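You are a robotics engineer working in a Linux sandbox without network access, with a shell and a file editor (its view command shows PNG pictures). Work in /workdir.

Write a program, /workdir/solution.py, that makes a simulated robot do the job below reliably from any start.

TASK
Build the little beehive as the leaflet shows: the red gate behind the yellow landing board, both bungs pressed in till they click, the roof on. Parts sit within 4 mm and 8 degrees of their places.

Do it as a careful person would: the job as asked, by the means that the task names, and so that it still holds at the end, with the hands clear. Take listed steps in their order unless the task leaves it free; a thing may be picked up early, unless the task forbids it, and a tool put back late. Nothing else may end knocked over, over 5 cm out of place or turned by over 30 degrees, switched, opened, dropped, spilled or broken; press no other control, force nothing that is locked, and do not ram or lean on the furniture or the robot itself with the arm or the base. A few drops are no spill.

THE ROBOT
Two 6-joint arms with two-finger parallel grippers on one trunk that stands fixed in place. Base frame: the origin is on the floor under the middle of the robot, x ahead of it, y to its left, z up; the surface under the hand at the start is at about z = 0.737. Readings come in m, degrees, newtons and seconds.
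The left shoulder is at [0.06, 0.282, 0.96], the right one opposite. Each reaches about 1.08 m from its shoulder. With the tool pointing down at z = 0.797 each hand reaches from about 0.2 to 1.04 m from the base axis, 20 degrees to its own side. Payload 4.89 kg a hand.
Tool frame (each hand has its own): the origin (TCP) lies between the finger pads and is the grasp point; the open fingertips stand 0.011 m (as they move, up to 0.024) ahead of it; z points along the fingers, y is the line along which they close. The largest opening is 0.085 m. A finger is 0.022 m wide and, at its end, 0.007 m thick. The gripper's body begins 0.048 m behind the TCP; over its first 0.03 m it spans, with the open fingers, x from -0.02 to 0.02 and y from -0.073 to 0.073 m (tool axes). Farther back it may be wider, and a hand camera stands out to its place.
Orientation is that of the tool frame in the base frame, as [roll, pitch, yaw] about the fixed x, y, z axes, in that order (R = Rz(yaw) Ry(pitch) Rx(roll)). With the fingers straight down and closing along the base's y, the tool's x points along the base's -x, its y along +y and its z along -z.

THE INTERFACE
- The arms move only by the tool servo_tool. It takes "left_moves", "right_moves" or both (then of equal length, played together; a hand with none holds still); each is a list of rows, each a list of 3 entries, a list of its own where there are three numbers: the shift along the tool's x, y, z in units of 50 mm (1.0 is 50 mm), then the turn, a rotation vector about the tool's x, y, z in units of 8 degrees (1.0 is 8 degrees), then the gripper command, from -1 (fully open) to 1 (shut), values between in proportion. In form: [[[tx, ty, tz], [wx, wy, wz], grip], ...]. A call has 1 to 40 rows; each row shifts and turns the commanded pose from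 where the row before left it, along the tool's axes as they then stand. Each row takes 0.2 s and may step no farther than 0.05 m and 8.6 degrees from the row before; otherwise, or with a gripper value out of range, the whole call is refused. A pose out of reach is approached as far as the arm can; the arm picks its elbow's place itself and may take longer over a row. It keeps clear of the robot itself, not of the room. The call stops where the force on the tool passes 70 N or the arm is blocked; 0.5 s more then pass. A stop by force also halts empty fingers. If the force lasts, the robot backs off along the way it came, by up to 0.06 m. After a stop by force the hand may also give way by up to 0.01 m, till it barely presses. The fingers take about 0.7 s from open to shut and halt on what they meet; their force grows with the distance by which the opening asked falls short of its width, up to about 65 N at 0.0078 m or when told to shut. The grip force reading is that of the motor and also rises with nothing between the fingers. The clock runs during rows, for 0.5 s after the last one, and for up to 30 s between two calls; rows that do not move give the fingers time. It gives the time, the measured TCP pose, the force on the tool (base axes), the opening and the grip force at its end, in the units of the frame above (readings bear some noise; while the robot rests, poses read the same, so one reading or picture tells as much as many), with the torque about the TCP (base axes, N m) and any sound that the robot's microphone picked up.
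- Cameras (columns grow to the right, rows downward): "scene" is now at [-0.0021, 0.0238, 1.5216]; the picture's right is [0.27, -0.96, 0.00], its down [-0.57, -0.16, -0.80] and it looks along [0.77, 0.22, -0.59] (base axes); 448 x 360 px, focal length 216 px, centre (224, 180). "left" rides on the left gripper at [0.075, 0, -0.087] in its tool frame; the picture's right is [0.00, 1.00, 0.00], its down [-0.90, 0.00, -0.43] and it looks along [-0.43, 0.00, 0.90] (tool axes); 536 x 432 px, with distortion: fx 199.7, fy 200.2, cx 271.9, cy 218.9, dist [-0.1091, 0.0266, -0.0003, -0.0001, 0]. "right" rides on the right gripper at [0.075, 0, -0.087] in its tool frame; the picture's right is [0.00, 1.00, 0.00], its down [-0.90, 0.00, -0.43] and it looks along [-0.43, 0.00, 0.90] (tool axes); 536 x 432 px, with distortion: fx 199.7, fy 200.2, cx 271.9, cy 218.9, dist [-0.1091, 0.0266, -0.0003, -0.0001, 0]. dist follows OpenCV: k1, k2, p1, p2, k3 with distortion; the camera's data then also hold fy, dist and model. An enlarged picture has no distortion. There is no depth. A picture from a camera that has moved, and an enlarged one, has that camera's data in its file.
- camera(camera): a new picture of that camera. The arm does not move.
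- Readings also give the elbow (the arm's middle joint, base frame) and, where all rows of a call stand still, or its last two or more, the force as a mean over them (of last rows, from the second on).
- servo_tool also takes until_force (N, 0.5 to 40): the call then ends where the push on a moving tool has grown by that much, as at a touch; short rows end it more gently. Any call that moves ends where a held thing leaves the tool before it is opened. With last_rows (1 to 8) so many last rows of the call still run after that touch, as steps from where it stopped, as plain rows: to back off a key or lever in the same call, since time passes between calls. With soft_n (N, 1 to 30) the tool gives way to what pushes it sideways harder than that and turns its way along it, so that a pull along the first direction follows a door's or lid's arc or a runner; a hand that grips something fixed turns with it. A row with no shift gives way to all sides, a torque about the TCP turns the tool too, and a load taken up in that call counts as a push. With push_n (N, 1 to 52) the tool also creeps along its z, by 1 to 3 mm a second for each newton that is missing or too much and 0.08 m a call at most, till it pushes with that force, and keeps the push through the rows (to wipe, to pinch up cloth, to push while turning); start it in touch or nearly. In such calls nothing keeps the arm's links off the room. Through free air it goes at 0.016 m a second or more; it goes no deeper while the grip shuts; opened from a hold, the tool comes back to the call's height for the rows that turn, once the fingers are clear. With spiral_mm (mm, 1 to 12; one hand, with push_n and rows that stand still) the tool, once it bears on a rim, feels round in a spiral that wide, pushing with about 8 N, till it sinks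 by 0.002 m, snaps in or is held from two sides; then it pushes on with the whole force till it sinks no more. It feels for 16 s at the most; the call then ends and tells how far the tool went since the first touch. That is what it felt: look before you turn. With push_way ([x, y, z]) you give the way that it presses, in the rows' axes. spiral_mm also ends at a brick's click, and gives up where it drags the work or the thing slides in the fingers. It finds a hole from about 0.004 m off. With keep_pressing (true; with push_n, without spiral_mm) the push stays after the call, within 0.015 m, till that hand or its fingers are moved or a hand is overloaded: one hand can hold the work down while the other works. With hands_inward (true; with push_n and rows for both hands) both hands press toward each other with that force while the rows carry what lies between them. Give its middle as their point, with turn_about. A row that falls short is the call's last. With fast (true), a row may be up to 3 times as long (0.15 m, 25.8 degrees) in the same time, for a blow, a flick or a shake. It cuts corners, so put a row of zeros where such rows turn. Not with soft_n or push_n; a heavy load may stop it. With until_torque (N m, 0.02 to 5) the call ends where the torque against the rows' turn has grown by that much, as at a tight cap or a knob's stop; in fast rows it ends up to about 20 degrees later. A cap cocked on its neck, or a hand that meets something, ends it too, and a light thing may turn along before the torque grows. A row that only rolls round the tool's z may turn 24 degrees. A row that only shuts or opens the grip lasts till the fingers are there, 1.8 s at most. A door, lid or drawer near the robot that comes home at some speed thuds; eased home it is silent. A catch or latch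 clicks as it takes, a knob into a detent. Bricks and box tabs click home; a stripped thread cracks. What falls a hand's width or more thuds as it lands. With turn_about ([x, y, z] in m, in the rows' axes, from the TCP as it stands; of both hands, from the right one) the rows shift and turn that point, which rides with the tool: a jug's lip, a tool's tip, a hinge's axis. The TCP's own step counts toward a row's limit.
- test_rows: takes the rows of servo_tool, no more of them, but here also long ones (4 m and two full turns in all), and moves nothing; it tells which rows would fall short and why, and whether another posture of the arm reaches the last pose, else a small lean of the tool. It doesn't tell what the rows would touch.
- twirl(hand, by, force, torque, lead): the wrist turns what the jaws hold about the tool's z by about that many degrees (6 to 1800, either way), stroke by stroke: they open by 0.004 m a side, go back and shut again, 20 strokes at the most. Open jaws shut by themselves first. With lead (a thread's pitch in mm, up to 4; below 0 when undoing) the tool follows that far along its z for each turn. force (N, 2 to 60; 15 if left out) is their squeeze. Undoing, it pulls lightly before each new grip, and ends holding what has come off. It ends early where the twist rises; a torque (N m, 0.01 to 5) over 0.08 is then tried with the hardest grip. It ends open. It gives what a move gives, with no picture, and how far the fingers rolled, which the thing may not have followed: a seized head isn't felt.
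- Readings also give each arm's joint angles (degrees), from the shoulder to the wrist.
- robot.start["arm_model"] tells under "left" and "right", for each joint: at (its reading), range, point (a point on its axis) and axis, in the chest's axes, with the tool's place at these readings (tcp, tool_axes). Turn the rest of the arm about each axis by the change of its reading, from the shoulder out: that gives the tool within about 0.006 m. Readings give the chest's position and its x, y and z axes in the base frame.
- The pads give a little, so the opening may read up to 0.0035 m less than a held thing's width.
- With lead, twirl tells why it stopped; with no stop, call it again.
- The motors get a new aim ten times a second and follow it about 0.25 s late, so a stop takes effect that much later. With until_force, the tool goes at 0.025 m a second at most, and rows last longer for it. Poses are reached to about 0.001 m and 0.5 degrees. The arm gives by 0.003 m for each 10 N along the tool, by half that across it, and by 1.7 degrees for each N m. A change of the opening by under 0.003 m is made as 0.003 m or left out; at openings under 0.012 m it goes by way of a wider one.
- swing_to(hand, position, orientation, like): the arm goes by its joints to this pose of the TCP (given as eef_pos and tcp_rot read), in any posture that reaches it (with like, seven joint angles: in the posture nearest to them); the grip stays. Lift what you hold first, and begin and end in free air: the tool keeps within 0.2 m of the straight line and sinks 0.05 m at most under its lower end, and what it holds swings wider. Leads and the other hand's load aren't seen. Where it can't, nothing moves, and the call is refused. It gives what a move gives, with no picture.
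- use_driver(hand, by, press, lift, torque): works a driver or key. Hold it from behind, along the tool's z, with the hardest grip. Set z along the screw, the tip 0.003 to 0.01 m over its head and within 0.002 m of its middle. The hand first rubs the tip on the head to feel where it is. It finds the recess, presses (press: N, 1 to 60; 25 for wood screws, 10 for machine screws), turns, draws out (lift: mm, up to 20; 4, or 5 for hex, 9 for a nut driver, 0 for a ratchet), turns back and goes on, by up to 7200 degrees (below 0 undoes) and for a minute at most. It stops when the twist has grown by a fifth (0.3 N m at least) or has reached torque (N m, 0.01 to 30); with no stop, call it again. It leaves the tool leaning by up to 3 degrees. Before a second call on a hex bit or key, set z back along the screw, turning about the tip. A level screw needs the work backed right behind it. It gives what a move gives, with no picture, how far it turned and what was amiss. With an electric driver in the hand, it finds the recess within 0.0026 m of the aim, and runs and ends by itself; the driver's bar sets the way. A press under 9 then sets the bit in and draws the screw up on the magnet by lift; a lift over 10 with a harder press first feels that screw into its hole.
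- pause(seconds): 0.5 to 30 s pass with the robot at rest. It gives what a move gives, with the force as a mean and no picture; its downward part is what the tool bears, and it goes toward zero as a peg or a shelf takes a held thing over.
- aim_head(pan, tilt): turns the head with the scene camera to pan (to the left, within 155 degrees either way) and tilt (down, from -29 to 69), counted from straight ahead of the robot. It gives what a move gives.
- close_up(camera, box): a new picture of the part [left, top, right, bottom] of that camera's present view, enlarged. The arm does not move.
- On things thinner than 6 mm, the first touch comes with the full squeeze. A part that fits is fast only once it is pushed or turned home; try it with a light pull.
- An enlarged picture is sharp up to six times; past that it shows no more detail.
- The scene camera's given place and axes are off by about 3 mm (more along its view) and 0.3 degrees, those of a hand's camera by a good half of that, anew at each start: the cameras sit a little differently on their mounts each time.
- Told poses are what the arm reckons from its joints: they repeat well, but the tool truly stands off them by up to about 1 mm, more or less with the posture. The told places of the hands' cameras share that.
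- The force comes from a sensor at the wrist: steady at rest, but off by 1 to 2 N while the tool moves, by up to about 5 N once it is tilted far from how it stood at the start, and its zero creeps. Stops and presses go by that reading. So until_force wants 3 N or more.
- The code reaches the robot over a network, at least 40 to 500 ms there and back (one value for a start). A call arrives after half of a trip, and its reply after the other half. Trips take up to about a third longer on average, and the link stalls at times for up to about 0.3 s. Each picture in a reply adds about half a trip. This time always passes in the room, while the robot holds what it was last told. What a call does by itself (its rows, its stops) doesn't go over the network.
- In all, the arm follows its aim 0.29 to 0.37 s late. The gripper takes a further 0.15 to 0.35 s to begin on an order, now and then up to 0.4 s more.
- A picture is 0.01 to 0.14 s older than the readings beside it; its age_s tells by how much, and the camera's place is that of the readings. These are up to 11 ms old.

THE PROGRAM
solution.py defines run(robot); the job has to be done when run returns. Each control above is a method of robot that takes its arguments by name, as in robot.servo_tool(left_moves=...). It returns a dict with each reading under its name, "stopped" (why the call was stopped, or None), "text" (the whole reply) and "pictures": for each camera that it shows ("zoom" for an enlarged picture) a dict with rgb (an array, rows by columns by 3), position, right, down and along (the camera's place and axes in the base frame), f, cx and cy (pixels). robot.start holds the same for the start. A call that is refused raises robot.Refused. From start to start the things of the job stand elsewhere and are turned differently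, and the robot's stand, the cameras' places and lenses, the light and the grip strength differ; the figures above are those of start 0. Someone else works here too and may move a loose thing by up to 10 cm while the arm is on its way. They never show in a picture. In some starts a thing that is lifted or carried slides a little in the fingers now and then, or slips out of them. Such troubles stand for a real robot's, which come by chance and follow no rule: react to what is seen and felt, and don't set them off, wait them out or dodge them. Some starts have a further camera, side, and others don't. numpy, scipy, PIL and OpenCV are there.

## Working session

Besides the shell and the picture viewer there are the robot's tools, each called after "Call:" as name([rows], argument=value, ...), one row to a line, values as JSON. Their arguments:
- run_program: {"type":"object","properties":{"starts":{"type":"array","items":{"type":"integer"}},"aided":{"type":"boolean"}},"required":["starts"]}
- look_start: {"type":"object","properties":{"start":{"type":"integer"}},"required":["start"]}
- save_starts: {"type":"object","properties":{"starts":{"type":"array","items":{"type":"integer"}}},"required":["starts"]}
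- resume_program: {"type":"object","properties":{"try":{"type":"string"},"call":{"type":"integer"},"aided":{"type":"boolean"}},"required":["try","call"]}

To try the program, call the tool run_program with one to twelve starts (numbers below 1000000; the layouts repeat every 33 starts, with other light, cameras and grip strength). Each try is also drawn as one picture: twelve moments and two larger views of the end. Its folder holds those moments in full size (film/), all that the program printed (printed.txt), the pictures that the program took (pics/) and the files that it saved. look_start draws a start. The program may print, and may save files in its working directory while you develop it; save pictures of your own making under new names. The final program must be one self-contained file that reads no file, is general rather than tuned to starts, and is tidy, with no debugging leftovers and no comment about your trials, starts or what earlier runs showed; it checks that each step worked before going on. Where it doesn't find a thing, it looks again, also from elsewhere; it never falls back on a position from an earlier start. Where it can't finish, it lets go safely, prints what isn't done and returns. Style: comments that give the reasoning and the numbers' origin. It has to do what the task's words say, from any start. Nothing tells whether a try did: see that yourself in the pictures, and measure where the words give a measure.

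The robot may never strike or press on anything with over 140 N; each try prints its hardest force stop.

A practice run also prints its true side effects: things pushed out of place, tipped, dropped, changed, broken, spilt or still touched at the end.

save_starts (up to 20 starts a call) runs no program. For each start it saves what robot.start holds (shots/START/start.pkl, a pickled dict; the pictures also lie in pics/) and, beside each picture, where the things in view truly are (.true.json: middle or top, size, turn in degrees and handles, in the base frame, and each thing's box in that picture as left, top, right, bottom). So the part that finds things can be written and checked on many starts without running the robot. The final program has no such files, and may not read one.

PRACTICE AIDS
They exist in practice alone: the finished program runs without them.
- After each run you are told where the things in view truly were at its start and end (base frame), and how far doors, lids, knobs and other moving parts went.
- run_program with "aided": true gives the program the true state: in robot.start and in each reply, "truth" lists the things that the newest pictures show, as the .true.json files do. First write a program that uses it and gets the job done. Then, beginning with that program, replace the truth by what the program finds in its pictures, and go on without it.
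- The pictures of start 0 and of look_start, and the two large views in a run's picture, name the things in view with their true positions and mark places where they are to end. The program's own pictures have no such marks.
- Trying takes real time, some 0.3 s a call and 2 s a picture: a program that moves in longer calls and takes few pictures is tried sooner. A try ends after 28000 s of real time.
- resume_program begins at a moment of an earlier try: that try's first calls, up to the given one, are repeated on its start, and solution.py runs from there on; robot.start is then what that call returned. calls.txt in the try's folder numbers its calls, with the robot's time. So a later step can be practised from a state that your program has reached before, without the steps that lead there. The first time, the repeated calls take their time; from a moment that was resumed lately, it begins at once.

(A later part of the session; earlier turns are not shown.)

```bash
cd /workdir && cat src/70_room.py src/80_planner.py
```

```text
# ----------------------------------------------------------------------------
# What is known of the things on the table
# ----------------------------------------------------------------------------

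STANDING = spread(3, 0.3, 0.03, 1.5)  # doubt about a thing that stands on the table
LOOSE = spread(2, 2, 1.5, 1.5)  # about a part in a rack, in the hive or in the fingers
SEEN = 0.5  # a thing counts as seen where this share of its outline is borne out
FOUND = 0.4  # and as found where that share, times the share of its faces with the right colour, is this large


class Part(Thing):
    def __init__(self, name, kind, pose, carrier=None):
        super().__init__(name, kind.shape, pose)
        self.kind, self.carrier = kind, carrier
        self.store, self.stored = carrier, pose  # the rack that it comes in, and its pose there
        self.home, self.anchors = None, []  # its pose in the hive, and the parts there that guide it

    def seat(self):
        """Where it belongs, as the parts that guide it stand now."""
        first, *rest = (anchor.pose @ inverse(anchor.home) @ self.home for anchor in self.anchors)
        return nudge(step_between(first, rest[0], first[:3, 3]) / 2, first[:3, 3]) @ first if rest else first

    def surroundings(self):
        """Points around the mouth of its guides."""
        low, high = self.shape.low - 25 * MM, self.shape.high + 25 * MM
        return apply(self.seat(), [(x, y, self.shape.low[2] + self.kind.travel)
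                                   for x in (low[0], high[0]) for y in (low[1], high[1])])


class Room:
    def __init__(self, body):
        self.body, self.rng = body, np.random.default_rng(0)
        kinds = kinds_of_parts()
        self.wall_rack, self.frame_rack, self.stand, self.leaflet = fixtures = [
            Thing(name, shape, place()) for name, shape in (
                ("wall rack", wall_rack_shape()), ("frame rack", frame_rack_shape()),
                ("gate's stand", stand_shape()), ("leaflet", leaflet_shape()))]
        self.floor = Part("hive floor", kinds["hive floor"], place())
        self.floor.home = place()
        kit = [("end wall", place(i * 68, 45, 8, 90), self.wall_rack) for i in SIGNS]
        kit += [("plain long wall", place(0, 0, 8), self.wall_rack), ("numbered long wall", place(0, -45, 8), self.wall_rack),
                ("gate", place(z=8), self.stand)]
        kit += [(name, place(x, 0, 126), self.frame_rack)
                for name, x in zip(["frame"] * 5 + ["excluder", "feeder"], RACK_NOTCHES)]
        kit += [(name, place(), None) for name in ("crown board", "bung", "bung", "roof")]
        self.parts = [Part(name, kinds[name], pose, carrier) for name, pose, carrier in kit]
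        self.everything = [self.floor, *fixtures, *self.parts]
        self.unseen = set(self.everything)
        self.trunk = Thing("trunk", Shape([box((-300, 150), both(200), (0, 1700), "dark")],
                                          [block((-300, 150), both(200), (0, 1700))], with_edges=False), place())
        self.table = None

    def named(self, name):
        return [part for part in self.parts if part.name == name]

    def assign(self, name, home, guides):
        """The next part of this name, told where it belongs."""
        part = next(part for part in self.named(name) if part.home is None)
        part.home, part.anchors = home, [thing for thing in self.everything if thing.name in guides]
        return part

    def misfit(self, part):
        """How a part's middle is off its place in the hive: (metres sideways, metres up, degrees)."""
        home, middle = self.floor.pose @ part.home, part.shape.middle
        off = part.middle - apply(home, middle)
        if part.name == "bung":  # it is round
            angle = np.degrees(np.arccos(min(part.pose[:3, 2] @ home[:3, 2], 1)))
        else:
            angle = min(apart(home @ turn("z", a), part.pose)[1] for a in part.kind.turns)
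        return np.hypot(*off[:2]), off[2], angle

    def lose(self, thing):
        thing.carrier = None
        self.unseen |= set(self.group(thing))

    def known(self, without=()):
        return [thing for thing in self.everything if thing not in self.unseen and thing not in without]

    def group(self, base, without=()):
        """A thing with all that stands in it."""
        return [base] + [part for part in self.parts if part.carrier is base and part not in without]

    def level(self, base):
        """Stand a thing square on the table, so that small errors in height and tilt do not add up."""
        put(self.group(base), shift(*base.pose[:2, 3], self.table.height) @ turn("z", heading(base.pose)))

    def obstacles(self, without=()):
        return self.known(without) + [self.table.thing, self.trunk]

    def overview(self):
        """The head's view of all that the arms can reach, and a little more."""
        corners = [(x, y, z) for x in (0.4, 1.2) for y in (-0.5, 0.8) for z in (0.74, 0.8)]
        return self.body.head.look(np.array(corners), tiles=2)

    def take_stock(self, views):
        """Check the things on the table against the views, and search for those that are not where they were."""
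        bases = [self.wall_rack, self.frame_rack, *self.named("roof"), self.floor, *self.named("crown board"),
                 self.leaflet, self.stand, *self.parts]  # large things first: what they explain is left out after them
        bases = list(dict.fromkeys(bases))
        for base in bases:
            if base.carrier is None and base not in self.unseen and not self._still_there(self.group(base), views):
                self.lose(base)
        for base in bases:
            if base.carrier is None and base in self.unseen:
                things = self.group(base)
                found = self._find(things, views)
                if base is self.stand and len(things) > 1 and not (found and colour_share(things[1:], views, self.known()) > 0.6):
                    for thing in things[::-1]:  # the gate has been left beside its stand, or leaning on it
                        self.lose(thing)
                    for thing in things[::-1]:
                        self._find([thing], views)
        snap('stock', views, self.known())  #D

    def _still_there(self, things, views):
        before = things[0].pose
        doubt = LOOSE if things[0] in self.parts else STANDING
        refine([(things, doubt / 2)], views, self.known(), (1.5, 0.8), fixed_views=True)
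        share, length = agreement(things, views, self.known())
        if share < 0.7: note('still', things[0].name, round(share, 2), round(length, 2))  #D
        put(things, before)
        return share > 1.2 * SEEN or length < 0.5 * things[0].shape.radius

    def _find(self, things, views):
        """Search for things that stand together. A single part may also lie, or be in its rack or the hive."""
        first, known = things[0], self.known()
        options = [(*search(things, views, known, self.table, self.rng), None)]
        if first in self.parts and options[0][0] < 0.7:
            options.append((*search(things, views, known, self.table, self.rng, fallen=True), None))
            options += [(*best_of(things, [carrier.pose @ pose], views, known, LOOSE / 2, self.rng), carrier)
                        for carrier, pose in ((first.store, first.stored), (self.floor, first.home))
                        if carrier in known and pose is not None]
        quality, pose, carrier = max(options, key=lambda option: option[0])
        if quality > FOUND:
            put(things, pose)
            first.carrier = carrier
            self.unseen -= set(things)
        return quality > FOUND

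    def measure_height(self, base, view):
        """Fit a thing, found by the head at a guessed height, to a hand's view. Returns whether it was seen."""
        things, start, results = self.group(base), base.pose, []
        ray = base.middle - self.body.head.pose[:3, 3]
        for rise in np.linspace(-15, 15, 5) * MM:
            put(things, shift(*ray / ray[2] * rise) @ start)
            align(things, [view], self.known(), spread(5, 3, 0.02, 0.7), self.rng)
            refine([(things, spread(3, 3, 0.2, 1))], [view], self.known(), fixed_views=True)
            results.append((agreement(things, [view], self.known())[0], base.pose))
        share, pose = max(results, key=lambda result: result[0])
        note('height', base.name, [round(float(r[0]), 2) for r in results], pose[:3, 3] * 1000)  #D
        put(things, pose if share > SEEN else start)
        return share > SEEN

    def calibrate_head(self, bases, hand_views, head_views):
        """Find the table's height and the head camera's true pose from things that hands and head have both seen."""
        self.table.height = np.median([base.pose[2, 3] for base in bases])
        shifts = []
        for base, view in zip(bases, head_views):
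            self.level(base)
            align_view(view, self.group(base), self.known(), 6, self.rng)
            shifts.append(view.eye - view.told[:3, 3])
        for view in head_views:
            view.pose, view.doubt = shift(*np.median(shifts, axis=0)) @ view.told, head_views[0].doubt
        refine([(self.group(base), STANDING) for base in bases], hand_views + head_views, self.known(),
               (3.0, 2.5, 2.0, 1.5, 1.0, 0.7, 0.5, 0.4))
        note('head', np.array(shifts).ravel() * 1000, six(step_between(head_views[0].told, head_views[0].pose, head_views[0].eye)), self.table.height, [[round(float(agreement(self.group(b), [v], self.known())[0]), 2) for v in vs] for b, *vs in zip(bases, hand_views, head_views)])  #D
        self.body.head.adopt(head_views[0], spread(1, 1, 0.03, 0.03))

    def study(self, arms, part, base, points):
        """Fit a part, and the rack or hive at which it is, to new close-ups from these arms and the head.

        The arms learn from this where they truly stand. Raises Setback if either is not seen.
        """
        for arm in arms:
            arm.rebias(np.zeros(6))
        views = [arm.camera.look(points) for arm in arms] + [self.body.head.look(points)]
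        known = self.known()
        if base:
            self.level(base)
        for t in known: t.before = t.pose  #D
        bodies = [(self.group(part), LOOSE)] + ([(self.group(base, [part]), STANDING)] if base else [])
        expected = part.pose
        self._lock_on(bodies, views, known)
        if part.carrier in arms and agreement([part], views, known)[0] < 0.72:
            share, fitted, part.pose = agreement([part], views, known)[0], part.pose, expected
            part.pose = search_in_hand(part, part.carrier.pose, views, self.known([part]), self.rng)[1]
            if agreement([part], views, known)[0] < share:
                part.pose = fitted
        guides = [anchor for anchor in part.anchors if base and anchor.carrier is base]
        if guides:  # walls and crown board have some play of their own
            bodies[1] = self.group(base, [part, *guides]), STANDING
            bodies += [([guide], spread(0.5, 0.2, 0.2, 0.2)) for guide in guides]
        refine(bodies, views, known, (0.8, 0.5, 0.35, 0.3))
        studied(self, arms, part, base, views, [agreement(things, views, known)[0] for things, _ in bodies[:2]], refine(bodies, views, known, (0.3,)))  #D
        for things, _ in bodies[1::-1]:
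            if agreement(things, views, known)[0] < SEEN:
                if part.carrier in arms:
                    part.pose = expected
                raise Setback(f"the {things[0].name} is not where it was", None if things[0].carrier in arms else things[0])
        for arm, view in zip(arms, views):
            arm.locate(view)

    def _lock_on(self, bodies, views, known):
        """Bring bodies and views close enough together for a plain fit."""
        for things, doubt in bodies[::-1]:
            start, results = things[0].pose, []
            for width in (0, 1, 3):
                put(things, start)
                wide = doubt * max(width, 1)
                if width:
                    align(things, views, known, wide, self.rng)
                poses = [view.pose for view in views]
                refine([(things, wide)], views, known, (2.0, 1.4, 1.0, 0.6), fixed_views=things is not bodies[-1][0])
                results.append((agreement(things, views, known)[0] - 0.01 * width, things[0].pose, [v.pose for v in views]))
                for view, pose in zip(views, poses):
                    view.pose = pose
                if results[-1][0] > (0.9, 0.75, 0, 0)[width]:
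                    break
            note('lock', things[0].name, [round(float(r[0]), 2) for r in results])  #D
            _, pose, poses = max(results, key=lambda result: result[0])
            put(things, pose)
            for view, pose in zip(views, poses):
                view.pose = pose


# ----------------------------------------------------------------------------
# Planning: ways through the air, grasps, and hand-overs
# ----------------------------------------------------------------------------

STAND_OFF = 50 * MM  # a grasp is looked at and approached from this far back
HOVER = 30 * MM  # a part is brought this far above its guides; the posts' pins take 12 mm of that
LET_GO = 3 * MM  # between the frames the fingers have room to open only this much
PASSING = 3.0  # the cost of a hand-over; a grasp that leans by 45 degrees costs 1
DROP_COST = 0.15 / MM  # the cost of letting a part slide the last of the way by itself

Grip = collections.namedtuple("Grip", "arm grasp width")  # grasp: the tool's pose in the part's frame


class Planner:
    def __init__(self, body, room):
        self.body, self.room, self.rng = body, room, room.rng
        self.setbacks = 0  # at the present step: the more there were, the more freely other grasps are tried

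    # --- ways ---

    def gaps(self, arm, poses):
        """For each tool pose, the room that the arm and its load have."""
        other = self.body.other(arm)
        blocks = blocks_of(self.room.obstacles([arm.held]) + [other.hand()] + other.limbs())
        gaps = arm.linkage.gaps(poses, max(arm.opening, arm.asked), blocks)
        return np.minimum(gaps, shape_gaps(arm.held.shape, poses @ arm.hold, blocks)) if arm.held else gaps

    def way(self, arm, target):
        """Tool poses, one for each row, on a free way to the target; None if none is found."""
        linkage = arm.linkage
        first, last = linkage.stances(np.array([arm.pose, target]))
        longest = max(linkage.LONGEST, np.hypot(*first[1:3]), np.hypot(*last[1:3]))

        def raised(stance, by):
            stance = stance + [0, 0, by, 0, 0, 0]
            stance[1] = min(stance[1], np.sqrt(max(longest ** 2 - stance[2] ** 2, 0.04)))
            return stance

        lifts = sorted(itertools.product((0, 0.04, 0.1, 0.2), repeat=2), key=sum)
        options = [[raised(first, a), raised(last, b)] for a, b in lifts]
        for _ in range(40):
            via = (first + last) / 2 + self.rng.normal([0, -0.08, 0.1, 0, 0, 0], [0.3, 0.1, 0.1, 0.3, 0.3, 0.5])
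< truncated lines 269-334 >
...:, 2].min(), 10 * MM) + 15 * MM

    def pickups(self, part):
        """For each arm, the cost of each of the kind's grasps for taking the part where it is."""
        kind, things = part.kind, self.room.obstacles([part])
        poses = part.pose @ kind.grasps
        stops = np.array([poses, poses @ shift(z=-STAND_OFF), shift(z=self.lift_for(part)) @ poses])
        costs = {arm: self._reach_costs(arm, stops, blocks_of(things)) for arm in self.body.arms}
        rows = np.isfinite(list(costs.values())).any(0)
        rooms = np.zeros(len(poses))
        rooms[rows] = self.openings(part, kind.grasps[rows], kind.widths[rows], things)[1]
        return {arm: np.where(rooms > MM, cost + 1.5 * ramp(rooms, 5 * MM, MM), np.inf) for arm, cost in costs.items()}

    def handiest(self, part):
        """The grips that can take a part where it is, the best first."""
        kind = part.kind
        options = [(cost, Grip(arm, grasp, width)) for arm, costs in self.pickups(part).items()
                   for cost, grasp, width in zip(costs + kind.costs, kind.grasps, kind.widths) if np.isfinite(cost)]
        return [grip for _, grip in sorted(options, key=lambda option: option[0])]

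    @staticmethod
    def _reach_costs(arm, stops, blocks, spare=4 * MM):
        """For each column of tool poses: infinite if the arm cannot take them all, and more near its limits."""
        linkage = arm.linkage
        stances = linkage.stances(stops)
        costs = np.where(linkage.allows(stances, spare).all(0), 0.6 * ~linkage.allows(stances, 15 * MM).all(0), np.inf)
        rows = np.flatnonzero(np.isfinite(costs))
        costs[rows[linkage.link_gaps(stops[0, rows], blocks) < 5 * MM]] = np.inf
        return costs

    @staticmethod
    def drops(kind, poses, widths, blocks):
        """For each tool pose at a seat: how far above it the fingers have room to let go (infinite if that is too far)."""
        drops = np.full(len(poses), np.inf)
        for width in np.unique(widths):
            rows, hand = np.flatnonzero(widths == width), hand_shape(round((width + LET_GO) / MM))
            for drop in np.arange(kind.slide, 0, -1.5 * MM):
                rows = rows[shape_gaps(hand, shift(z=drop) @ poses[rows], blocks, MM) > 0.3 * MM]
                drops[rows] = drop
        return drops

    def landings(self, part, grasps, widths, arms, spare=4 * MM):
        """For each arm and grasp: (the cost of putting the part in so, the part's turn, its drop)."""
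        kind, blocks = part.kind, blocks_of(self.room.obstacles([part]))
        costs, drops = [], []
        for angle in kind.turns:
            poses = part.seat() @ turn("z", angle) @ grasps
            stops = np.array([poses, shift(z=kind.travel + HOVER) @ poses])
            reach = np.array([self._reach_costs(arm, stops, blocks, spare) for arm in arms])
            rows = np.isfinite(reach).any(0)
            drops.append(np.full(len(poses), np.inf))
            drops[-1][rows] = self.drops(kind, poses[rows], widths[rows], blocks)
            costs.append(reach + DROP_COST * drops[-1] + kind.blindness(grasps))
        best = np.argmin(costs, axis=0)
        return {arm: (np.min(costs, axis=0)[i], np.take(kind.turns, best[i]), np.array(drops)[best[i], np.arange(len(grasps))])
                for i, arm in enumerate(arms)}

    def landing(self, arm):
        """(turn, drop) with which the arm can put in what it holds as it holds it, or None."""
        cost, angle, drop = self.landings(arm.held, inverse(arm.hold)[None], np.array([arm.width]), [arm], -4 * MM)[arm]
        return (angle[0], drop[0]) if np.isfinite(cost[0]) else None

    def pressing(self, part, near):
        """The arm and tool pose with which shut fingertips stand most nearly upright on the middle of a part's top."""
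        top = apply(part.pose, (*part.shape.middle[:2], part.shape.high[2]))
        blocks = blocks_of(self.room.obstacles([part]))
        for lean, arm in itertools.product(range(0, 61, 10), (near, self.body.other(near))):
            # Leaning pads touch with a corner, 8 mm from their middle.
            poses = np.array([shift(*top) @ turn("z", yaw) @ turn("y", 180 - side * lean)
                              @ shift(-side * np.sign(lean) * 8 * MM, 0, -tip_reach(0))
                              for yaw in range(0, 360, 15) for side in SIGNS])
            poses = poses[arm.linkage.reaches(poses, 15 * MM) & arm.linkage.reaches(shift(z=STAND_OFF) @ poses, 5 * MM)]
            poses = poses[arm.linkage.gaps(poses, 0, blocks) > -MM] if len(poses) else poses
            if len(poses):
                return arm, min(poses, key=lambda pose: apart(arm.pose, pose)[1])
        raise Setback(f"no arm can press on the {part.name}")

    def resting_places(self, arm, reserved):
        """Tool poses that set the held part upright in its rack, or on the table close by, clear of reserved things."""
        part, room = arm.held, self.room
        spots = room.table.scatter(3000, self.rng) - UP * part.shape.low[2]
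        spots = sorted(spots[room.table.margins(spots) > part.shape.radius + 30 * MM], key=lambda p: np.linalg.norm(p - part.middle))
        poses = np.array([shift(*spot) @ turn("z", heading(part.pose)) for spot in spots])
        poses = poses[shape_gaps(part.shape, poses, blocks_of([*room.known([part]), *reserved])) > 35 * MM]
        if part.store in room.known():
            poses = np.concatenate([[part.store.pose @ part.stored @ turn("z", a) for a in part.kind.turns], poses])
        poses = poses @ inverse(arm.hold)
        poses = poses[arm.linkage.reaches(poses, 5 * MM)]
        return poses[arm.linkage.gaps(poses, arm.width, blocks_of(room.obstacles([part]))) > 0] if len(poses) else poses

    # --- the hive's place ---

    def _seatings(self):
        """All ways to put in every part: (tool poses in the hive's frame, low and high; each arm's costs; first rows)."""
        built, stops, costs = [Thing("floor", self.room.floor.shape, place())], [], []
        for name, home, _ in STEPS:
            part = self.room.named(name)[0]
            kind = part.kind
            own = kind.costs + self.drops(kind, home @ kind.grasps, kind.widths, blocks_of(built)) * DROP_COST
            rows = np.isfinite(own)
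            poses = np.concatenate([home @ turn("z", angle) @ kind.grasps[rows] for angle in kind.turns])
            takes = [arm.linkage.reaches(part.pose @ kind.grasps[rows]) for arm in self.body.arms]
            stops.append([poses, shift(z=kind.travel + HOVER) @ poses])
            costs.append(np.tile(own[rows] - own.min() + np.where(takes, 0, 1.0 if kind.passable else np.inf), len(kind.turns)))
            built.append(Thing(name, kind.shape, home))
        return np.concatenate(stops, 1), np.hstack(costs), np.cumsum([0] + [c.shape[1] for c in costs[:-1]])

    def hive_move(self):
        """How to slide the bare floor to where the arms can fill it, or None to leave it.

        Returns the grip, the floor's poses on the way, and the bungs that have to be cleared off that way.
        """
        room, floor = self.room, self.room.floor
        stops, costs, firsts = self._seatings()

        def strain(pose, spare):
            """How much more than its best grasp the worst step costs."""
            fits = [arm.linkage.reaches(pose @ stops, spare).all(0) for arm in self.body.arms]
            return np.minimum.reduceat(np.where(fits, costs, np.inf).min(0), firsts).max()

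        best, least = None, strain(floor.pose, 6 * MM)
        moves = np.array(list(itertools.product(range(-150, 31, 10), range(-120, 121, 20), range(-54, 55, 9))))
        far, angle = np.hypot(moves[:, 0], moves[:, 1]), np.abs(moves[:, 2])
        # It is moved only where that is needed, and by under 5 cm and 30 degrees where that will do.
        prices = 1.5 + far / 100 + angle / 90 + 1.5 * ((far > 45) | (angle > 27))
        bungs = [bung for bung in room.named("bung") if bung in room.known() and self.handiest(bung)]
        around = blocks_of(room.known([floor, *bungs]))
        least_gap = min(shape_gaps(floor.shape, floor.pose[None], around)[0] - 2 * MM, 8 * MM)
        grips = self.handiest(floor)
        for price, (x, y, yaw) in sorted(zip(prices, moves.tolist())):
            if price >= least:
                break
            way = line(floor.pose, place(x, y) @ floor.pose @ turn("z", yaw), 10 * MM, 4)
            gaps = shape_gaps(floor.shape, way, around)
            if gaps.min() > least_gap:
                cleared = [bung for bung in bungs if shape_gaps(floor.shape, way, blocks_of([bung])).min() < 12 * MM]
                total = price + 0.5 * len(cleared) + ramp(gaps[-1], 50 * MM, 10 * MM) + strain(way[-1], 14 * MM)
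                grip = self._towing_grip(way, grips) if total < least else None
                if grip:
                    best, least = (grip, way, cleared), total
                    note('hive move', x, y, yaw, round(total, 2), len(cleared), gaps[-1], grip.arm.side, describe(grip.grasp))  #D
        return best

    def _towing_grip(self, way, grips):
        blocks = blocks_of(self.room.obstacles([self.room.floor]))
        for grip in grips:
            poses = np.concatenate([way @ grip.grasp, [way[-1] @ grip.grasp @ shift(z=-STAND_OFF)]])
            linkage = grip.arm.linkage
            if linkage.reaches(poses, 10 * MM).all() and linkage.gaps(poses, grip.width + 24 * MM, blocks).min() > 8 * MM:
                return grip
        return None

    # --- hand-overs ---

    def route(self, part):
        """The cheapest series of up to three grips, on alternate arms, that takes the part to its seat."""
        kind, arms = part.kind, self.body.arms
        grasps, widths = kind.grasps, kind.widths
        costs = kind.costs + self.rng.uniform(0, 0.5 * max(self.setbacks - 1, 0), len(grasps))
        lands = {arm: found[0] for arm, found in self.landings(part, grasps, widths, arms).items()}
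        if part.carrier in arms:  # the present hold is one more grasp, and the only one to begin with
            grasps = np.concatenate([grasps, inverse(part.carrier.hold)[None]])
            widths, costs = np.r_[widths, part.carrier.width], np.r_[costs, 0]
            lands = {arm: np.r_[lands[arm], np.inf] for arm in arms}
            takes = {arm: np.r_[np.full(len(kind.costs), np.inf), 0 if arm is part.carrier else np.inf] for arm in arms}
        else:
            takes = self.pickups(part)
        least = [(lands[arm] + costs).min() for arm in arms]
        queue = []  # (least total cost, unfinished, cost so far, ((arm, grasp), ...))

        def offer(cost, chain):
            side, index = chain[-1]
            onward = min(least[1 - side], PASSING + least[side] if len(chain) == 1 else np.inf)
            for unfinished, total in enumerate((cost + lands[arms[side]][index], cost + PASSING + onward)):
                if np.isfinite(total) and len(chain) + unfinished <= 3:
                    heapq.heappush(queue, (total, unfinished, cost, chain))

        for side, index in np.argwhere(np.isfinite([takes[arm] for arm in arms])):
            offer(takes[arms[side]][index] + costs[index], ((side, index),))
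        done = set()
        for _ in range(3000):
            if not queue:
                break
            _, unfinished, cost, chain = heapq.heappop(queue)
            grips = [Grip(arms[side], grasps[index], widths[index]) for side, index in chain]
            if (unfinished and chain[-1] in done) or (len(chain) > 1 and self.meeting(part, *grips[-2:]) is None):
                continue
            if not unfinished:
                note('route', part.name, round(cost, 2), [(g.arm.side, describe(g.grasp)) for g in grips])  #D
                return grips
            done.add(chain[-1])
            rooms = self._room_between_hands(grips[-1], kind)
            for index in np.flatnonzero(rooms > 7 * MM):
                offer(cost + PASSING + costs[index] + ramp(rooms[index], 15 * MM, 7 * MM), chain + ((1 - chain[-1][0], index),))
        return None

    @staticmethod
    def taking_opening(width):
        return min(width + 18 * MM, WIDEST)

    def _room_between_hands(self, grip, kind):
        """For each of the kind's grasps, the gap between that hand and the one that holds the part."""
        blocks = blocks_of([Thing("hand", hand_shape(round(opening / MM)), grip.grasp @ shift(z=-back))
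                            for opening, back in ((grip.width, 0), (self.taking_opening(grip.width), 0),
                                                  (self.taking_opening(grip.width), STAND_OFF))])
        rooms = np.full(len(kind.grasps), 15 * MM)
        for width, back in itertools.product(np.unique(kind.widths), (0, STAND_OFF)):
            rows = (kind.widths == width) & (rooms > 7 * MM)
            hand = hand_shape(round(self.taking_opening(width) / MM))
            rooms[rows] = np.minimum(rooms[rows], shape_gaps(hand, kind.grasps[rows] @ shift(z=-back), blocks, 15 * MM))
        return rooms

    def meeting(self, part, giver, taker):
        """A pose of the part in which both arms can hold it, each from its own side; None if there is none."""
        left, right = (apply(grip.grasp, (0, 0, -Linkage.TOOL)) for grip in sorted((giver, taker), key=lambda g: -g.arm.outward))
        across = unit(left - right)
        upward = (left + right) / 2 - part.shape.middle + 0.01 * UP
        upward = unit(upward - across * (upward @ across))
        facing = pose_of(np.array([np.cross(across, upward), across, upward]), 0) @ shift(*-part.shape.middle)
        poses = shift(z=self.room.table.height) @ MEETINGS @ facing
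        for grip, back in itertools.product((giver, taker), (0, STAND_OFF)):
            poses = poses[grip.arm.linkage.reaches(poses @ grip.grasp @ shift(z=-back), 15 * MM)]
        things = self.room.obstacles([part])
        for pose in poses[:12]:
            tool = pose @ giver.grasp
            giving = [Thing("hand", hand_shape(round(giver.width / MM)), tool)] + giver.arm.limbs(tool)
            taking = np.array([pose @ taker.grasp, pose @ taker.grasp @ shift(z=-STAND_OFF)])
            if (taker.arm.linkage.link_gaps(taking, blocks_of(giving)).min() > 25 * MM
                    and taker.arm.linkage.gaps(taking, taker.width, blocks_of(things + giving[1:])).min() > 25 * MM
                    and giver.arm.linkage.gaps(tool[None], giver.width, blocks_of(things))[0] > 25 * MM
                    and shape_gaps(part.shape, pose[None], blocks_of(things))[0] > 25 * MM):
                return pose
        return None


# Places for hand-overs, above the table's near half: the plainest come first.
MEETINGS = np.array([shift(0.6, 0.05, 0.3) @ turn("z", yaw) @ turn("x", roll) @ turn("y", pitch)
                     for yaw, roll, pitch in sorted(itertools.product((0, -25, 25), (0, -25, 25), (0, -25, -50, -80, 25)),
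                                                    key=np.linalg.norm)])
```

```bash
cd /workdir && cat src/90_job.py
```

```text
# ----------------------------------------------------------------------------
# The job
# ----------------------------------------------------------------------------

ATTEMPTS = 8  # at each step


class Job:
    def __init__(self, robot):
        self.body = Body(robot)
        self.room = Room(self.body)
        self.planner = Planner(self.body, self.room)
        self.done = 0  # steps of the leaflet

    def build(self):
        self.get_ready()
        self.persist(self.survey)
        for step in STEPS:
            note('=====', self.done, step[0])  #D
            self.persist(self.put_in, self.room.assign(*step))
            self.done += 1

    def persist(self, action, *arguments):
        """Do something; after a setback, look at the table anew and try again."""
        for attempt in range(ATTEMPTS):
            self.planner.setbacks = attempt
            try:
                if attempt:
                    self.look_round()
                return action(*arguments)
            except Setback as why:
                print("Setback:", why)
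                note('SETBACK', why)  #D
                if why.lost:
                    self.room.lose(why.lost)
        raise Setback(f"{ATTEMPTS} attempts failed")

    def withdraw(self):
        """Set down whatever is still held, and take the hands away."""
        for arm in sorted(self.body.arms, key=lambda arm: arm.held is not None):
            try:
                if arm.held:
                    self.put_down(arm)
                self.park(arm)
            except Setback as why:
                print("Setback:", why)

    # --- moving about ---

    def travel(self, arm, target):
        poses = self.planner.way(arm, target)
        if poses is None:  # hemmed in: feel the way up first
            arm.glide(shift(z=40 * MM) @ arm.pose @ shift(z=-20 * MM), until_force=8)
            poses = self.planner.way(arm, target)
        if poses is None:
            raise Setback(f"the {arm.side} arm has no free way")
        stopped = arm.follow(poses, rest=1)
        if stopped or apart(arm.pose, target)[0] > 8 * MM:
            raise Setback(f"the {arm.side} arm fell short ({stopped})")

    def park(self, arm):
        if apart(arm.pose, arm.parking)[0] > 20 * MM:
            self.travel(arm, arm.parking)

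    def watch(self, arm, point, distance, **options):
        """Bring a hand's camera to where it sees a point. Returns whether there is such a place."""
        for pose in self.planner.viewpoints(arm, point, distance, **options)[:3]:
            if self.planner.way(arm, pose) is not None:
                self.travel(arm, pose)
                return True
        return False

    def free_arms(self, point):
        """The arms that hold nothing, the one whose hand is nearest to a point first."""
        return sorted((arm for arm in self.body.arms if not arm.held), key=lambda arm: np.linalg.norm(arm.pose[:3, 3] - point))

    # --- finding the things ---

    def get_ready(self):
        for arm in self.body.arms:
            arm.asked = 60 * MM  # at this opening the camera sees the pads best
            arm.follow(line(arm.pose, arm.parking, 40 * MM), rest=3)
            arm.calibrate_camera(self.room.rng)
        overview = self.room.overview()
        self.room.table = Table(overview, 0.74)  # the height told for the top, good to a centimetre or so
        self.room.take_stock([overview])

    def survey(self):
        """Find the table's true height and the head camera's true pose, and with them where everything is."""
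        room = self.room
        left, right = self.body.arms
        marks = [(left, room.named("crown board")[0]), (left, room.floor), (right, room.wall_rack)]
        sightings = []
        for arm, base, far in [(arm, base, self.body.head.look(base.corners)) for arm, base in marks if base in room.known()]:
            self.park(self.body.other(arm))
            if self.watch(arm, base.middle, 0.3):
                near = arm.camera.look(base.corners)
                if room.measure_height(base, near):
                    sightings.append((base, near, far))
        if len(sightings) < max(3 - self.planner.setbacks, 1):
            raise Setback("the hands do not see the kit where the head saw it")
        room.calibrate_head(*map(list, zip(*sightings)))
        for arm in self.body.arms:
            self.park(arm)
        room.unseen = set(room.everything)
        overview = room.overview()
        room.table = Table(overview, room.table.height)
        room.take_stock([overview])

    def look_round(self):
        """Take stock with the head; for what that does not find, look down on the table with a hand's camera."""
        room = self.room
        for arm in self.body.arms:
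            if not arm.held:
                self.park(arm)
        overview = room.overview()
        room.take_stock([overview])
        for x, y in itertools.product((0.85, 0.6), (0.15, 0.5, -0.15)):  # six views cover what the arms reach
            if room.unseen.isdisjoint([room.floor, *room.parts]):
                break
            point = np.array([x, y, room.table.height])
            arm = min(self.free_arms(point), key=lambda arm: abs(arm.linkage.base[1] - y))
            if self.watch(arm, point, 0.38, slopes=(85, 70, 55)):
                room.take_stock([arm.camera.look(point + 0.25 * np.array([(1, 1, 0), (1, -1, 0), (-1, 1, 0), (-1, -1, 0)]), 2)])
                self.park(arm)

    def inspect(self, part):
        """Study a part in the hive with the nearest hand."""
        for arm in self.free_arms(part.middle):
            if np.linalg.norm(arm.pose[:3, 3] - part.middle) < 0.2 or self.watch(arm, part.middle, 0.25):
                self.room.study([arm], part, self.room.floor, np.vstack([part.corners, part.surroundings()]))
                note('seated', six(step_between(part.home, inverse(self.room.floor.pose) @ part.pose, apply(part.home, part.shape.middle))))  #D
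                return self.room.misfit(part)
        raise Setback(f"no hand gets a look at the {part.name}")

    # --- one part ---

    def put_in(self, part):
        room, arms = self.room, self.body.arms
        for thing in (room.floor, part):
            if thing in room.unseen:
                raise Setback(f"the {thing.name} has not been found")
        for arm in arms:
            if arm.held not in (None, part):
                self.put_down(arm)
        if part.carrier is room.floor and self.secure(part):
            return
        if room.group(room.floor) == [room.floor] and part.carrier not in arms:
            self.place_hive()
        while part.carrier not in arms or self.planner.landing(part.carrier) is None:
            grips = self.planner.route(part)
            if grips is None:
                if part.carrier in arms:
                    self.put_down(part.carrier)
                raise Setback(f"no arm can bring the {part.name} to its place")
            if part.carrier in arms:
                self.hand_over(part, *grips[:2])
            else:
                self.pick(part, grips[0])
        self.lower(part.carrier)
        if not self.secure(part):
            raise Setback(f"the {part.name} does not sit right")

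    def place_hive(self):
        """Slide the floor nearer by one of its posts, if the arms could not fill it where it stands."""
        move = self.planner.hive_move()
        if move:
            (grip, way, cleared), floor = move, self.room.floor
            target = way[-1]
            for bung in cleared:
                self.pick(bung, self.planner.handiest(bung)[0])
                self.put_down(bung.carrier, [Thing("way", floor.shape, pose) for pose in way])
            opening = self.grasp(floor, grip)
            hold = inverse(grip.arm.pose) @ floor.pose
            stopped = grip.arm.follow(line(floor.pose, target, 5 * MM, 2) @ inverse(hold), rest=1, until_force=25)
            floor.pose = grip.arm.pose @ hold
            grip.arm.set_fingers(opening)
            grip.arm.glide(grip.arm.pose @ shift(z=-STAND_OFF))
            self.room.study([grip.arm], floor, None, floor.corners)
            if stopped or apart(floor.pose, target)[0] > 6 * MM or apart(floor.pose, target)[1] > 4:
                raise Setback("the hive floor did not follow")

    def grasp(self, part, grip):
        """Look at a part from just over a grasp, and shut the fingers on it. Returns the opening that fits round it."""
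        arm, room = grip.arm, self.room

        def opening():
            found = self.planner.openings(part, grip.grasp[None], np.array([grip.width]), room.obstacles([part]))
            if found[1][0] < 0.5 * MM or not arm.linkage.reaches(part.pose @ grip.grasp, -4 * MM):
                raise Setback(f"the {part.name} cannot be taken as planned")
            return found[0][0]

        self.park(self.body.other(arm))
        arm.asked = opening()
        self.travel(arm, part.pose @ grip.grasp @ shift(z=-STAND_OFF))
        room.study([arm], part, part.carrier, part.corners)
        if abs(opening() - arm.asked) > 2.9 * MM:
            arm.set_fingers(opening())
        opened = arm.asked
        self.close_on(part, grip)
        return opened

    def close_on(self, part, grip):
        """From the stand-off, put the fingers round the part and shut them."""
        arm, target = grip.arm, part.pose @ grip.grasp
        start, opening = target @ shift(z=-STAND_OFF), arm.asked
        near = target @ shift(z=-32 * MM)  # no grasp is as deep as this
        arm.glide(near, until_force=6)
        arm.settle(near, (0, 0, 50 * MM))
        arm.glide(arm.pose @ shift(z=32 * MM), until_force=5)
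        if apart(arm.pose, target)[0] < 3 * MM:
            arm.set_fingers(0)
            if -3.5 * MM < arm.opening - grip.width < 2 * MM:
                return
            arm.set_fingers(opening)
        arm.glide(start)
        raise Setback(f"the fingers missed the {part.name}")

    def pick(self, part, grip):
        arm = grip.arm
        self.grasp(part, grip)
        lift, carrier, start = self.planner.lift_for(part), part.carrier, arm.pose
        arm.take(part, grip.grasp)
        if arm.glide(shift(z=lift) @ start, until_force=12) and arm.glide(shift(z=lift) @ start, until_force=12):
            arm.glide(start, until_force=12)
            self.let_go(arm, carrier, part.pose)
            raise Setback(f"the {part.name} caught on something")

    def hand_over(self, part, giving, taking):
        giver, taker = giving.arm, taking.arm
        self.travel(giver, self.planner.meeting(part, giving, taking) @ giving.grasp)
        taker.asked = self.planner.taking_opening(taking.width)
        self.travel(taker, part.pose @ taking.grasp @ shift(z=-STAND_OFF))
        self.room.study([taker, giver], part, None, part.corners)
        self.close_on(part, taking)
        giver.held = None
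        taker.take(part, taking.grasp)
        giver.set_fingers(self.planner.taking_opening(giving.width))
        giver.glide(giver.pose @ shift(z=-STAND_OFF))
        self.park(giver)

    def lower(self, arm):
        """Bring the held part over its seat, line it up by eye, let it down its guides, and let go."""
        part, kind, eyes = arm.held, arm.held.kind, [arm]
        angle, drop = self.planner.landing(arm)
        entry = kind.travel + 5 * MM

        def tool(height):
            return shift(z=height) @ part.seat() @ turn("z", angle) @ inverse(arm.hold)

        def height():
            return arm.pose[2, 3] - tool(0)[2, 3]

        def look():
            self.room.study(eyes, part, self.room.floor, np.vstack([part.corners, part.surroundings()]))

        self.travel(arm, tool(kind.travel + HOVER))
        look()
        arm.follow([*line(arm.pose, tool(kind.travel + 18 * MM), 10 * MM), tool(entry)], rest=1, until_force=5)
        for _ in range(4):
            look()
            arm.settle(tool(entry), apply(arm.hold, UP * kind.shape.low[2]))
            note('off at entry', six(step_between(shift(z=entry), inverse(part.seat() @ turn("z", angle)) @ part.pose, UP * (kind.shape.low[2] + entry))))  #D
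            for force in (5, 10, 15):  # once inside its guides, a part that rubs may be pushed harder
                heights = [height()]
                while heights[-1] > drop:  # 7 mm a second where it may meet an edge: the stop then comes within 8 N
                    careful = any(-3 * MM < heights[-1] - narrow < 7 * MM for narrow in (*kind.narrows, 0))
                    heights.append(max(drop, heights[-1] - (1.4 if careful else 5) * MM))
                arm.follow([shift(z=h - heights[0]) @ arm.pose for h in heights[1:]], until_force=force)
                note('lowered to', round(height() / MM, 1), 'drop', drop / MM)  #D
                if height() < max(drop + 2.5 * MM, kind.tight + 2 * MM):
                    self.let_go(arm, self.room.floor, part.seat())
                    return
                if height() > kind.travel - 2.5 * MM:
                    break
            arm.glide(shift(z=entry - height()) @ arm.pose, 8 * MM)
        arm.glide(shift(z=HOVER) @ arm.pose)
        raise Setback(f"the {part.name} does not go in")

    def let_go(self, arm, carrier, pose):
        part, arm.held = arm.held, None
        part.carrier, part.pose = carrier, pose
        arm.set_fingers(arm.width + LET_GO)
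        arm.glide(shift(z=45 * MM) @ arm.pose, 8 * MM)

    def put_down(self, arm, reserved=()):
        part = arm.held
        for target in self.planner.resting_places(arm, reserved)[:6]:
            over = shift(z=part.shape.high[2] - part.shape.low[2] + 10 * MM) @ target
            if arm.linkage.reaches(over) and self.planner.way(arm, over) is not None:
                self.travel(arm, over)
                break
        arm.glide(shift(z=self.room.table.height - part.corners[:, 2].min() - 3 * MM) @ arm.pose, 3 * MM, until_force=5)
        self.let_go(arm, None, part.pose)

    def secure(self, part):
        """Look at a part that has been put in, and press it home if need be. Returns whether it sits right."""
        aside, proud, angle = self.inspect(part)
        if part.kind.tight and aside < 3 * MM:
            clicked = self.press(part, (15, 30, 42, 52))  # push fits take up to 45 N
            aside, proud, angle = self.inspect(part)
            return aside < 3 * MM and proud < (2 if clicked else 0.7) * MM
        if proud > 2 * MM and aside < 3 * MM and angle < 8:
            self.press(part, (10,))
            aside, proud, angle = self.inspect(part)
        return aside < 3 * MM and proud < 2.5 * MM and angle < 5  # inside the 4 mm and 8 degrees asked for

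    def press(self, part, forces):
        """Press on a part with shut fingertips, harder and harder till it clicks. Returns whether it did."""
        arm, target = self.planner.pressing(part, self.free_arms(part.middle)[0])
        self.park(self.body.other(arm))
        arm.asked, clicks = 0, self.body.clicks
        self.travel(arm, shift(z=20 * MM) @ target)
        arm.set_fingers(0)
        arm.glide(shift(z=-3 * MM) @ target, 2 * MM, until_force=4)
        for force in forces:
            arm.follow([], rest=8, push_n=force, push_way=(-UP @ arm.told[:3, :3]).tolist())
            if self.body.clicks > clicks:
                break
        arm.glide(shift(z=STAND_OFF) @ target)
        return self.body.clicks > clicks


def run(robot):
    job = Job(robot)
    try:
        job.build()
    except (Setback, robot.Refused) as why:
        print(f"Stopped: {why}. Not done:", ", ".join(step[0] for step in STEPS[job.done:]))
    else:
        print("The hive is built.")
    job.withdraw()
```

```bash
cd /workdir && sed -n 40,115p src/80_planner.py; cat src/40_reach.py
```

```text
        lifts = sorted(itertools.product((0, 0.04, 0.1, 0.2), repeat=2), key=sum)
        options = [[raised(first, a), raised(last, b)] for a, b in lifts]
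        for _ in range(40):
            via = (first + last) / 2 + self.rng.normal([0, -0.08, 0.1, 0, 0, 0], [0.3, 0.1, 0.1, 0.3, 0.3, 0.5])
            if linkage.allows(via):
                options.append([raised(first, self.rng.uniform(0, 0.1)), via, raised(last, self.rng.uniform(0, 0.1))])
        best, best_room = None, 6 * MM
        for vias in options:
            stances, runs, angles = self._sample(linkage, [first, *vias, last])
            gaps = self.gaps(arm, linkage.poses(stances))
            # Near its ends a way may be as tight as they are, if it leads away from there.
            gone = np.r_[0, np.cumsum(runs + np.radians(angles) * 0.1)]
            excused = gaps >= np.minimum(gaps[0] + 0.25 * gone, gaps[-1] + 0.25 * (gone[-1] - gone)) - 3 * MM
            room = np.where(excused, FAR, gaps).min()
            if room > best_room:
                # The arm rounds corners by a third of a row's length, so rows are short where room is.
                strides = np.clip(np.minimum(gaps[1:], gaps[:-1]), 10 * MM, 42 * MM)
                rows = np.r_[0, np.cumsum(np.maximum(runs, angles / 7.5 * 42 * MM) / strides + 1e-9)]
                times = np.linspace(0, rows[-1], int(np.ceil(rows[-1])) + 1)[1:]
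                best = linkage.poses(np.stack([np.interp(times, rows, column) for column in stances.T], 1))
                best_room = room
            if best_room > 25 * MM:
                break
        return best

    @staticmethod
    def _sample(linkage, corners):
        """Stances about 15 mm or 5 degrees apart along the corners, with the metres and degrees between them."""
        stances = [corners[0]]
        for a, b in zip(corners, corners[1:]):
            count = int(np.ceil(np.linalg.norm((b - a) / [0.02, 0.015, 0.015, 0.06, 0.06, 0.09])))
            stances += list(np.linspace(a, b, count + 1)[1:])
        stances = np.array(stances + [corners[-1]])
        poses = linkage.poses(stances)
        steps = inverse(poses[:-1]) @ poses[1:]
        return stances, np.linalg.norm(steps[:, :3, 3], axis=1), np.degrees(Rotation.from_matrix(steps[:, :3, :3]).magnitude())

    def viewpoints(self, arm, point, distance, slopes=(60, 45, 75, 30)):
        """Free tool poses from which the hand's camera sees a point past its fingers, the best first."""
        toward = point - arm.linkage.base
        ahead = np.degrees(np.arctan2(toward[1], toward[0]))
        poses = np.array([shift(*point) @ turn("z", ahead + aside) @ turn("y", 90 + slope) @ shift(z=-distance * farther)
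                          @ shift(*-arm.camera.mount[:3, 3])
                          for farther in (1, 1.3, 1.7) for slope in slopes for aside in (0, -30, 30, -60, 60)])
        poses = poses[arm.linkage.reaches(poses, 10 * MM)]
        return poses[self.gaps(arm, poses) > 40 * MM] if len(poses) else poses

    # --- grasps ---

    def openings(self, part, grasps, widths, things):
        """For each grasp: the opening that leaves the fingers most room on their way in, and that room."""
        poses = part.pose @ grasps
        around, with_part = blocks_of(things), blocks_of([part, *things])
        openings, rooms = np.zeros(len(poses)), np.zeros(len(poses))
        for width in np.unique(widths):
            rows = np.flatnonzero(widths == width)
            rows = rows[shape_gaps(hand_shape(round(width / MM)), poses[rows], around, MM) > 0.5 * MM]
            for extra in (24, 14, 8, 5, 3):
                rows = rows[rooms[rows] < (extra / 2 - 0.3) * MM]
                opening = min(width + extra * MM, WIDEST)
                gaps = np.min([shape_gaps(hand_shape(round(opening / MM)), poses[rows] @ shift(z=-back), with_part, 7 * MM)
                               for back in (0, STAND_OFF / 3, STAND_OFF)], axis=0)
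                better = gaps > rooms[rows] + 0.3 * MM
                openings[rows[better]], rooms[rows[better]] = opening, gaps[better]
        return openings, rooms

    def lift_for(self, part):
        """How far a part has to go straight up to be clear of what it stands in."""
        around = [t.corners[:, 2].max() for t in self.room.group(part.carrier, [part])] if part.carrier else [0]
        return max(max(around) - part.corners[:, 2].min(), 10 * MM) + 15 * MM

    def pickups(self, part):
        """For each arm, the cost of each of the kind's grasps for taking the part where it is."""
        kind, things = part.kind, self.room.obstacles([part])
        poses = part.pose @ kind.grasps


# ----------------------------------------------------------------------------
# Clearance between boxes and balls
# ----------------------------------------------------------------------------

FAR = 0.06  # larger gaps are not told apart


def blocks_of(things):
    """The things' clearance boxes in the room, as (poses, half sizes)."""
    things = [t for t in things if t.pose is not None]
    return (np.concatenate([t.pose @ t.shape.block_poses for t in things]),
            np.concatenate([t.shape.block_halves for t in things]))


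def point_gaps(points, blocks):
    """Distances from points (..., 3) to each box."""
    poses, halves = blocks
    axes = poses[:, :3, :3].transpose(1, 0, 2).reshape(3, -1)
    origins = np.einsum("mi,mij->mj", poses[:, :3, 3], poses[:, :3, :3])
    local = (points @ axes).reshape(*points.shape[:-1], len(poses), 3) - origins
    beyond = np.maximum(np.abs(local) - halves, 0)
    return np.sqrt(dots(beyond, beyond))


def shape_gaps(shape, poses, blocks, far=FAR):
    """For each pose of a shape, its least gap to the boxes (by separating axes; below 0 they overlap)."""
    own = poses[:, None] @ shape.block_poses
    radii = np.linalg.norm(shape.block_halves, axis=1)
    n, k, m = np.nonzero(point_gaps(own[..., :3, 3], blocks) - radii[:, None] < far)
    A, B, a, b = own[n, k], blocks[0][m], shape.block_halves[k], blocks[1][m]
    C = A[:, :3, :3].transpose(0, 2, 1) @ B[:, :3, :3]
    t = np.einsum("nij,ni->nj", A[:, :3, :3], B[:, :3, 3] - A[:, :3, 3])
    size = np.abs(C)
    gaps = np.maximum((np.abs(t) - a - np.einsum("nij,nj->ni", size, b)).max(1, initial=-1),
                      (np.abs(np.einsum("ni,nij->nj", t, C)) - b - np.einsum("nij,ni->nj", size, a)).max(1, initial=-1))
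    for i, j in itertools.product(range(3), range(3)):
        i1, i2, j1, j2 = (i + 1) % 3, (i + 2) % 3, (j + 1) % 3, (j + 2) % 3
        length = np.sqrt(np.maximum(1 - C[:, i, j] ** 2, 1e-6))
        gap = (np.abs(t[:, i2] * C[:, i1, j] - t[:, i1] * C[:, i2, j]) - a[:, i1] * size[:, i2, j]
               - a[:, i2] * size[:, i1, j] - b[:, j1] * size[:, i, j2] - b[:, j2] * size[:, i, j1]) / length
        gaps = np.where(length > 0.05, np.maximum(gaps, gap), gaps)
    least = np.full(len(poses), far)
    np.minimum.at(least, n, gaps)
    return least


# ----------------------------------------------------------------------------
# The arm's geometry
# ----------------------------------------------------------------------------

class Linkage:
    """Closed-form kinematics of one arm, for the posture that it starts in (elbow up).

    A stance is (heading, out, height, pitch, bend, roll): the heading of the
    arm's plane, the first wrist joint's place in that plane, and the three
    wrist angles, in radians and metres. The way between two stances that are
    within the limits is within them too. Lengths are those of the arm model.
    """

    UPPER, FORE, WRIST, TOOL = 0.425, 0.392, 0.1, 0.242
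    LONGEST = 0.803  # the elbow stays 21 degrees short of straight, where it still moves precisely

    def __init__(self, base):
        self.base = np.array(base)
        self.aside = -0.134 * np.sign(base[1])

    @staticmethod
    def _axes(heading_):
        zero = np.zeros_like(heading_)
        return (np.stack([np.cos(heading_), np.sin(heading_), zero], -1),
                np.stack([-np.sin(heading_), np.cos(heading_), zero], -1))

    def stances(self, poses):
        x, z = poses[..., :3, 0], poses[..., :3, 2]
        wrist = poses[..., :3, 3] - self.TOOL * z - self.base
        distance = np.maximum(np.hypot(wrist[..., 0], wrist[..., 1]), 0.135)
        heading_ = np.arctan2(wrist[..., 1], wrist[..., 0]) - np.arcsin(self.aside / distance)
        out, side = self._axes(heading_)
        link = unit(np.cross(z, side))
        joint = wrist - self.WRIST * link
        return np.stack([heading_, dots(joint, out), joint[..., 2], np.arctan2(link[..., 2], dots(link, out)),
                         np.arcsin(np.clip(dots(z, side), -1, 1)),
                         np.arctan2(dots(np.cross(-link, x), z), dots(-link, x))], -1)

    def _frames(self, stances):
        heading_, reach, height, pitch, bend, roll = (stances[..., i, None] for i in range(6))
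        out, side = self._axes(heading_[..., 0])
        link = np.cos(pitch) * out + np.sin(pitch) * UP
        z = np.cos(bend) * np.cross(side, link) + np.sin(bend) * side
        x = -np.cos(roll) * link - np.sin(roll) * np.cross(z, link)
        return out, side, self.base + reach * out + height * UP, link, x, z

    def poses(self, stances):
        _, side, joint, link, x, z = self._frames(stances)
        T = np.zeros(stances.shape[:-1] + (4, 4))
        T[..., :3, :] = np.stack([x, np.cross(z, x), z, joint + self.aside * side + self.WRIST * link + self.TOOL * z], -1)
        T[..., 3, 3] = 1
        return T

    def allows(self, stances, spare=0.0):
        """Whether stances keep off the joints' ends and the wrist's singularity, with `spare` metres of reach."""
        heading_, reach, height, pitch, bend, roll = np.moveaxis(stances, -1, 0)
        length = np.hypot(reach, height)
        return ((np.abs(heading_) < 1.7) & (reach > 0.1) & (length > 0.25) & (length < self.LONGEST - spare)
                & (pitch > -1.4) & (pitch < 2.0) & (np.abs(bend) < 1.25) & (np.abs(roll) < np.radians(172) - 10 * spare))

    def reaches(self, poses, spare=0.0):
        return self.allows(self.stances(poses), spare)

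    def links(self, poses):
        """The arm's links as (one end, other end, radius)."""
        stances = self.stances(poses)
        out, side, joint, link, _, z = self._frames(stances)
        reach, height = stances[..., 1, None], stances[..., 2, None]
        length = np.hypot(reach, height)
        cos = (self.UPPER ** 2 + length ** 2 - self.FORE ** 2) / (2 * self.UPPER * length)
        rise = np.arctan2(height, reach) + np.arccos(np.clip(cos, -1, 1))
        elbow = self.base + self.UPPER * (np.cos(rise) * out + np.sin(rise) * UP)
        aside = self.aside * side
        wrist = joint + aside + self.WRIST * link
        return [(self.base + aside, elbow + aside, 0.06), (elbow, joint, 0.05),
                (joint - 0.15 * aside, joint + aside, 0.044), (joint + aside - 0.025 * link, wrist, 0.044),
                (wrist - 0.025 * z, wrist + 0.09 * z, 0.044)]

    def balls(self, poses):
        """The links as strings of balls: (middles, radii)."""
        middles, radii = [], []
        for (a, b, radius), count in zip(self.links(poses), (7, 9, 5, 4, 4)):
            middles += [a + (b - a) * t for t in np.linspace(0, 1, count)]
            radii += [1.1 * radius] * count
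        return np.stack(middles, -2), np.array(radii)

    def link_gaps(self, poses, blocks):
        """For each tool pose, the least gap of forearm and wrist to the boxes, less 10 mm for their rough shapes."""
        middles, radii = self.balls(poses)
        return (point_gaps(middles[:, 7:], blocks) - radii[7:, None]).min((1, 2)) - 10 * MM

    def gaps(self, poses, opening, blocks):
        return np.minimum(self.link_gaps(poses, blocks), shape_gaps(hand_shape(round(opening / MM)), poses, blocks))
```

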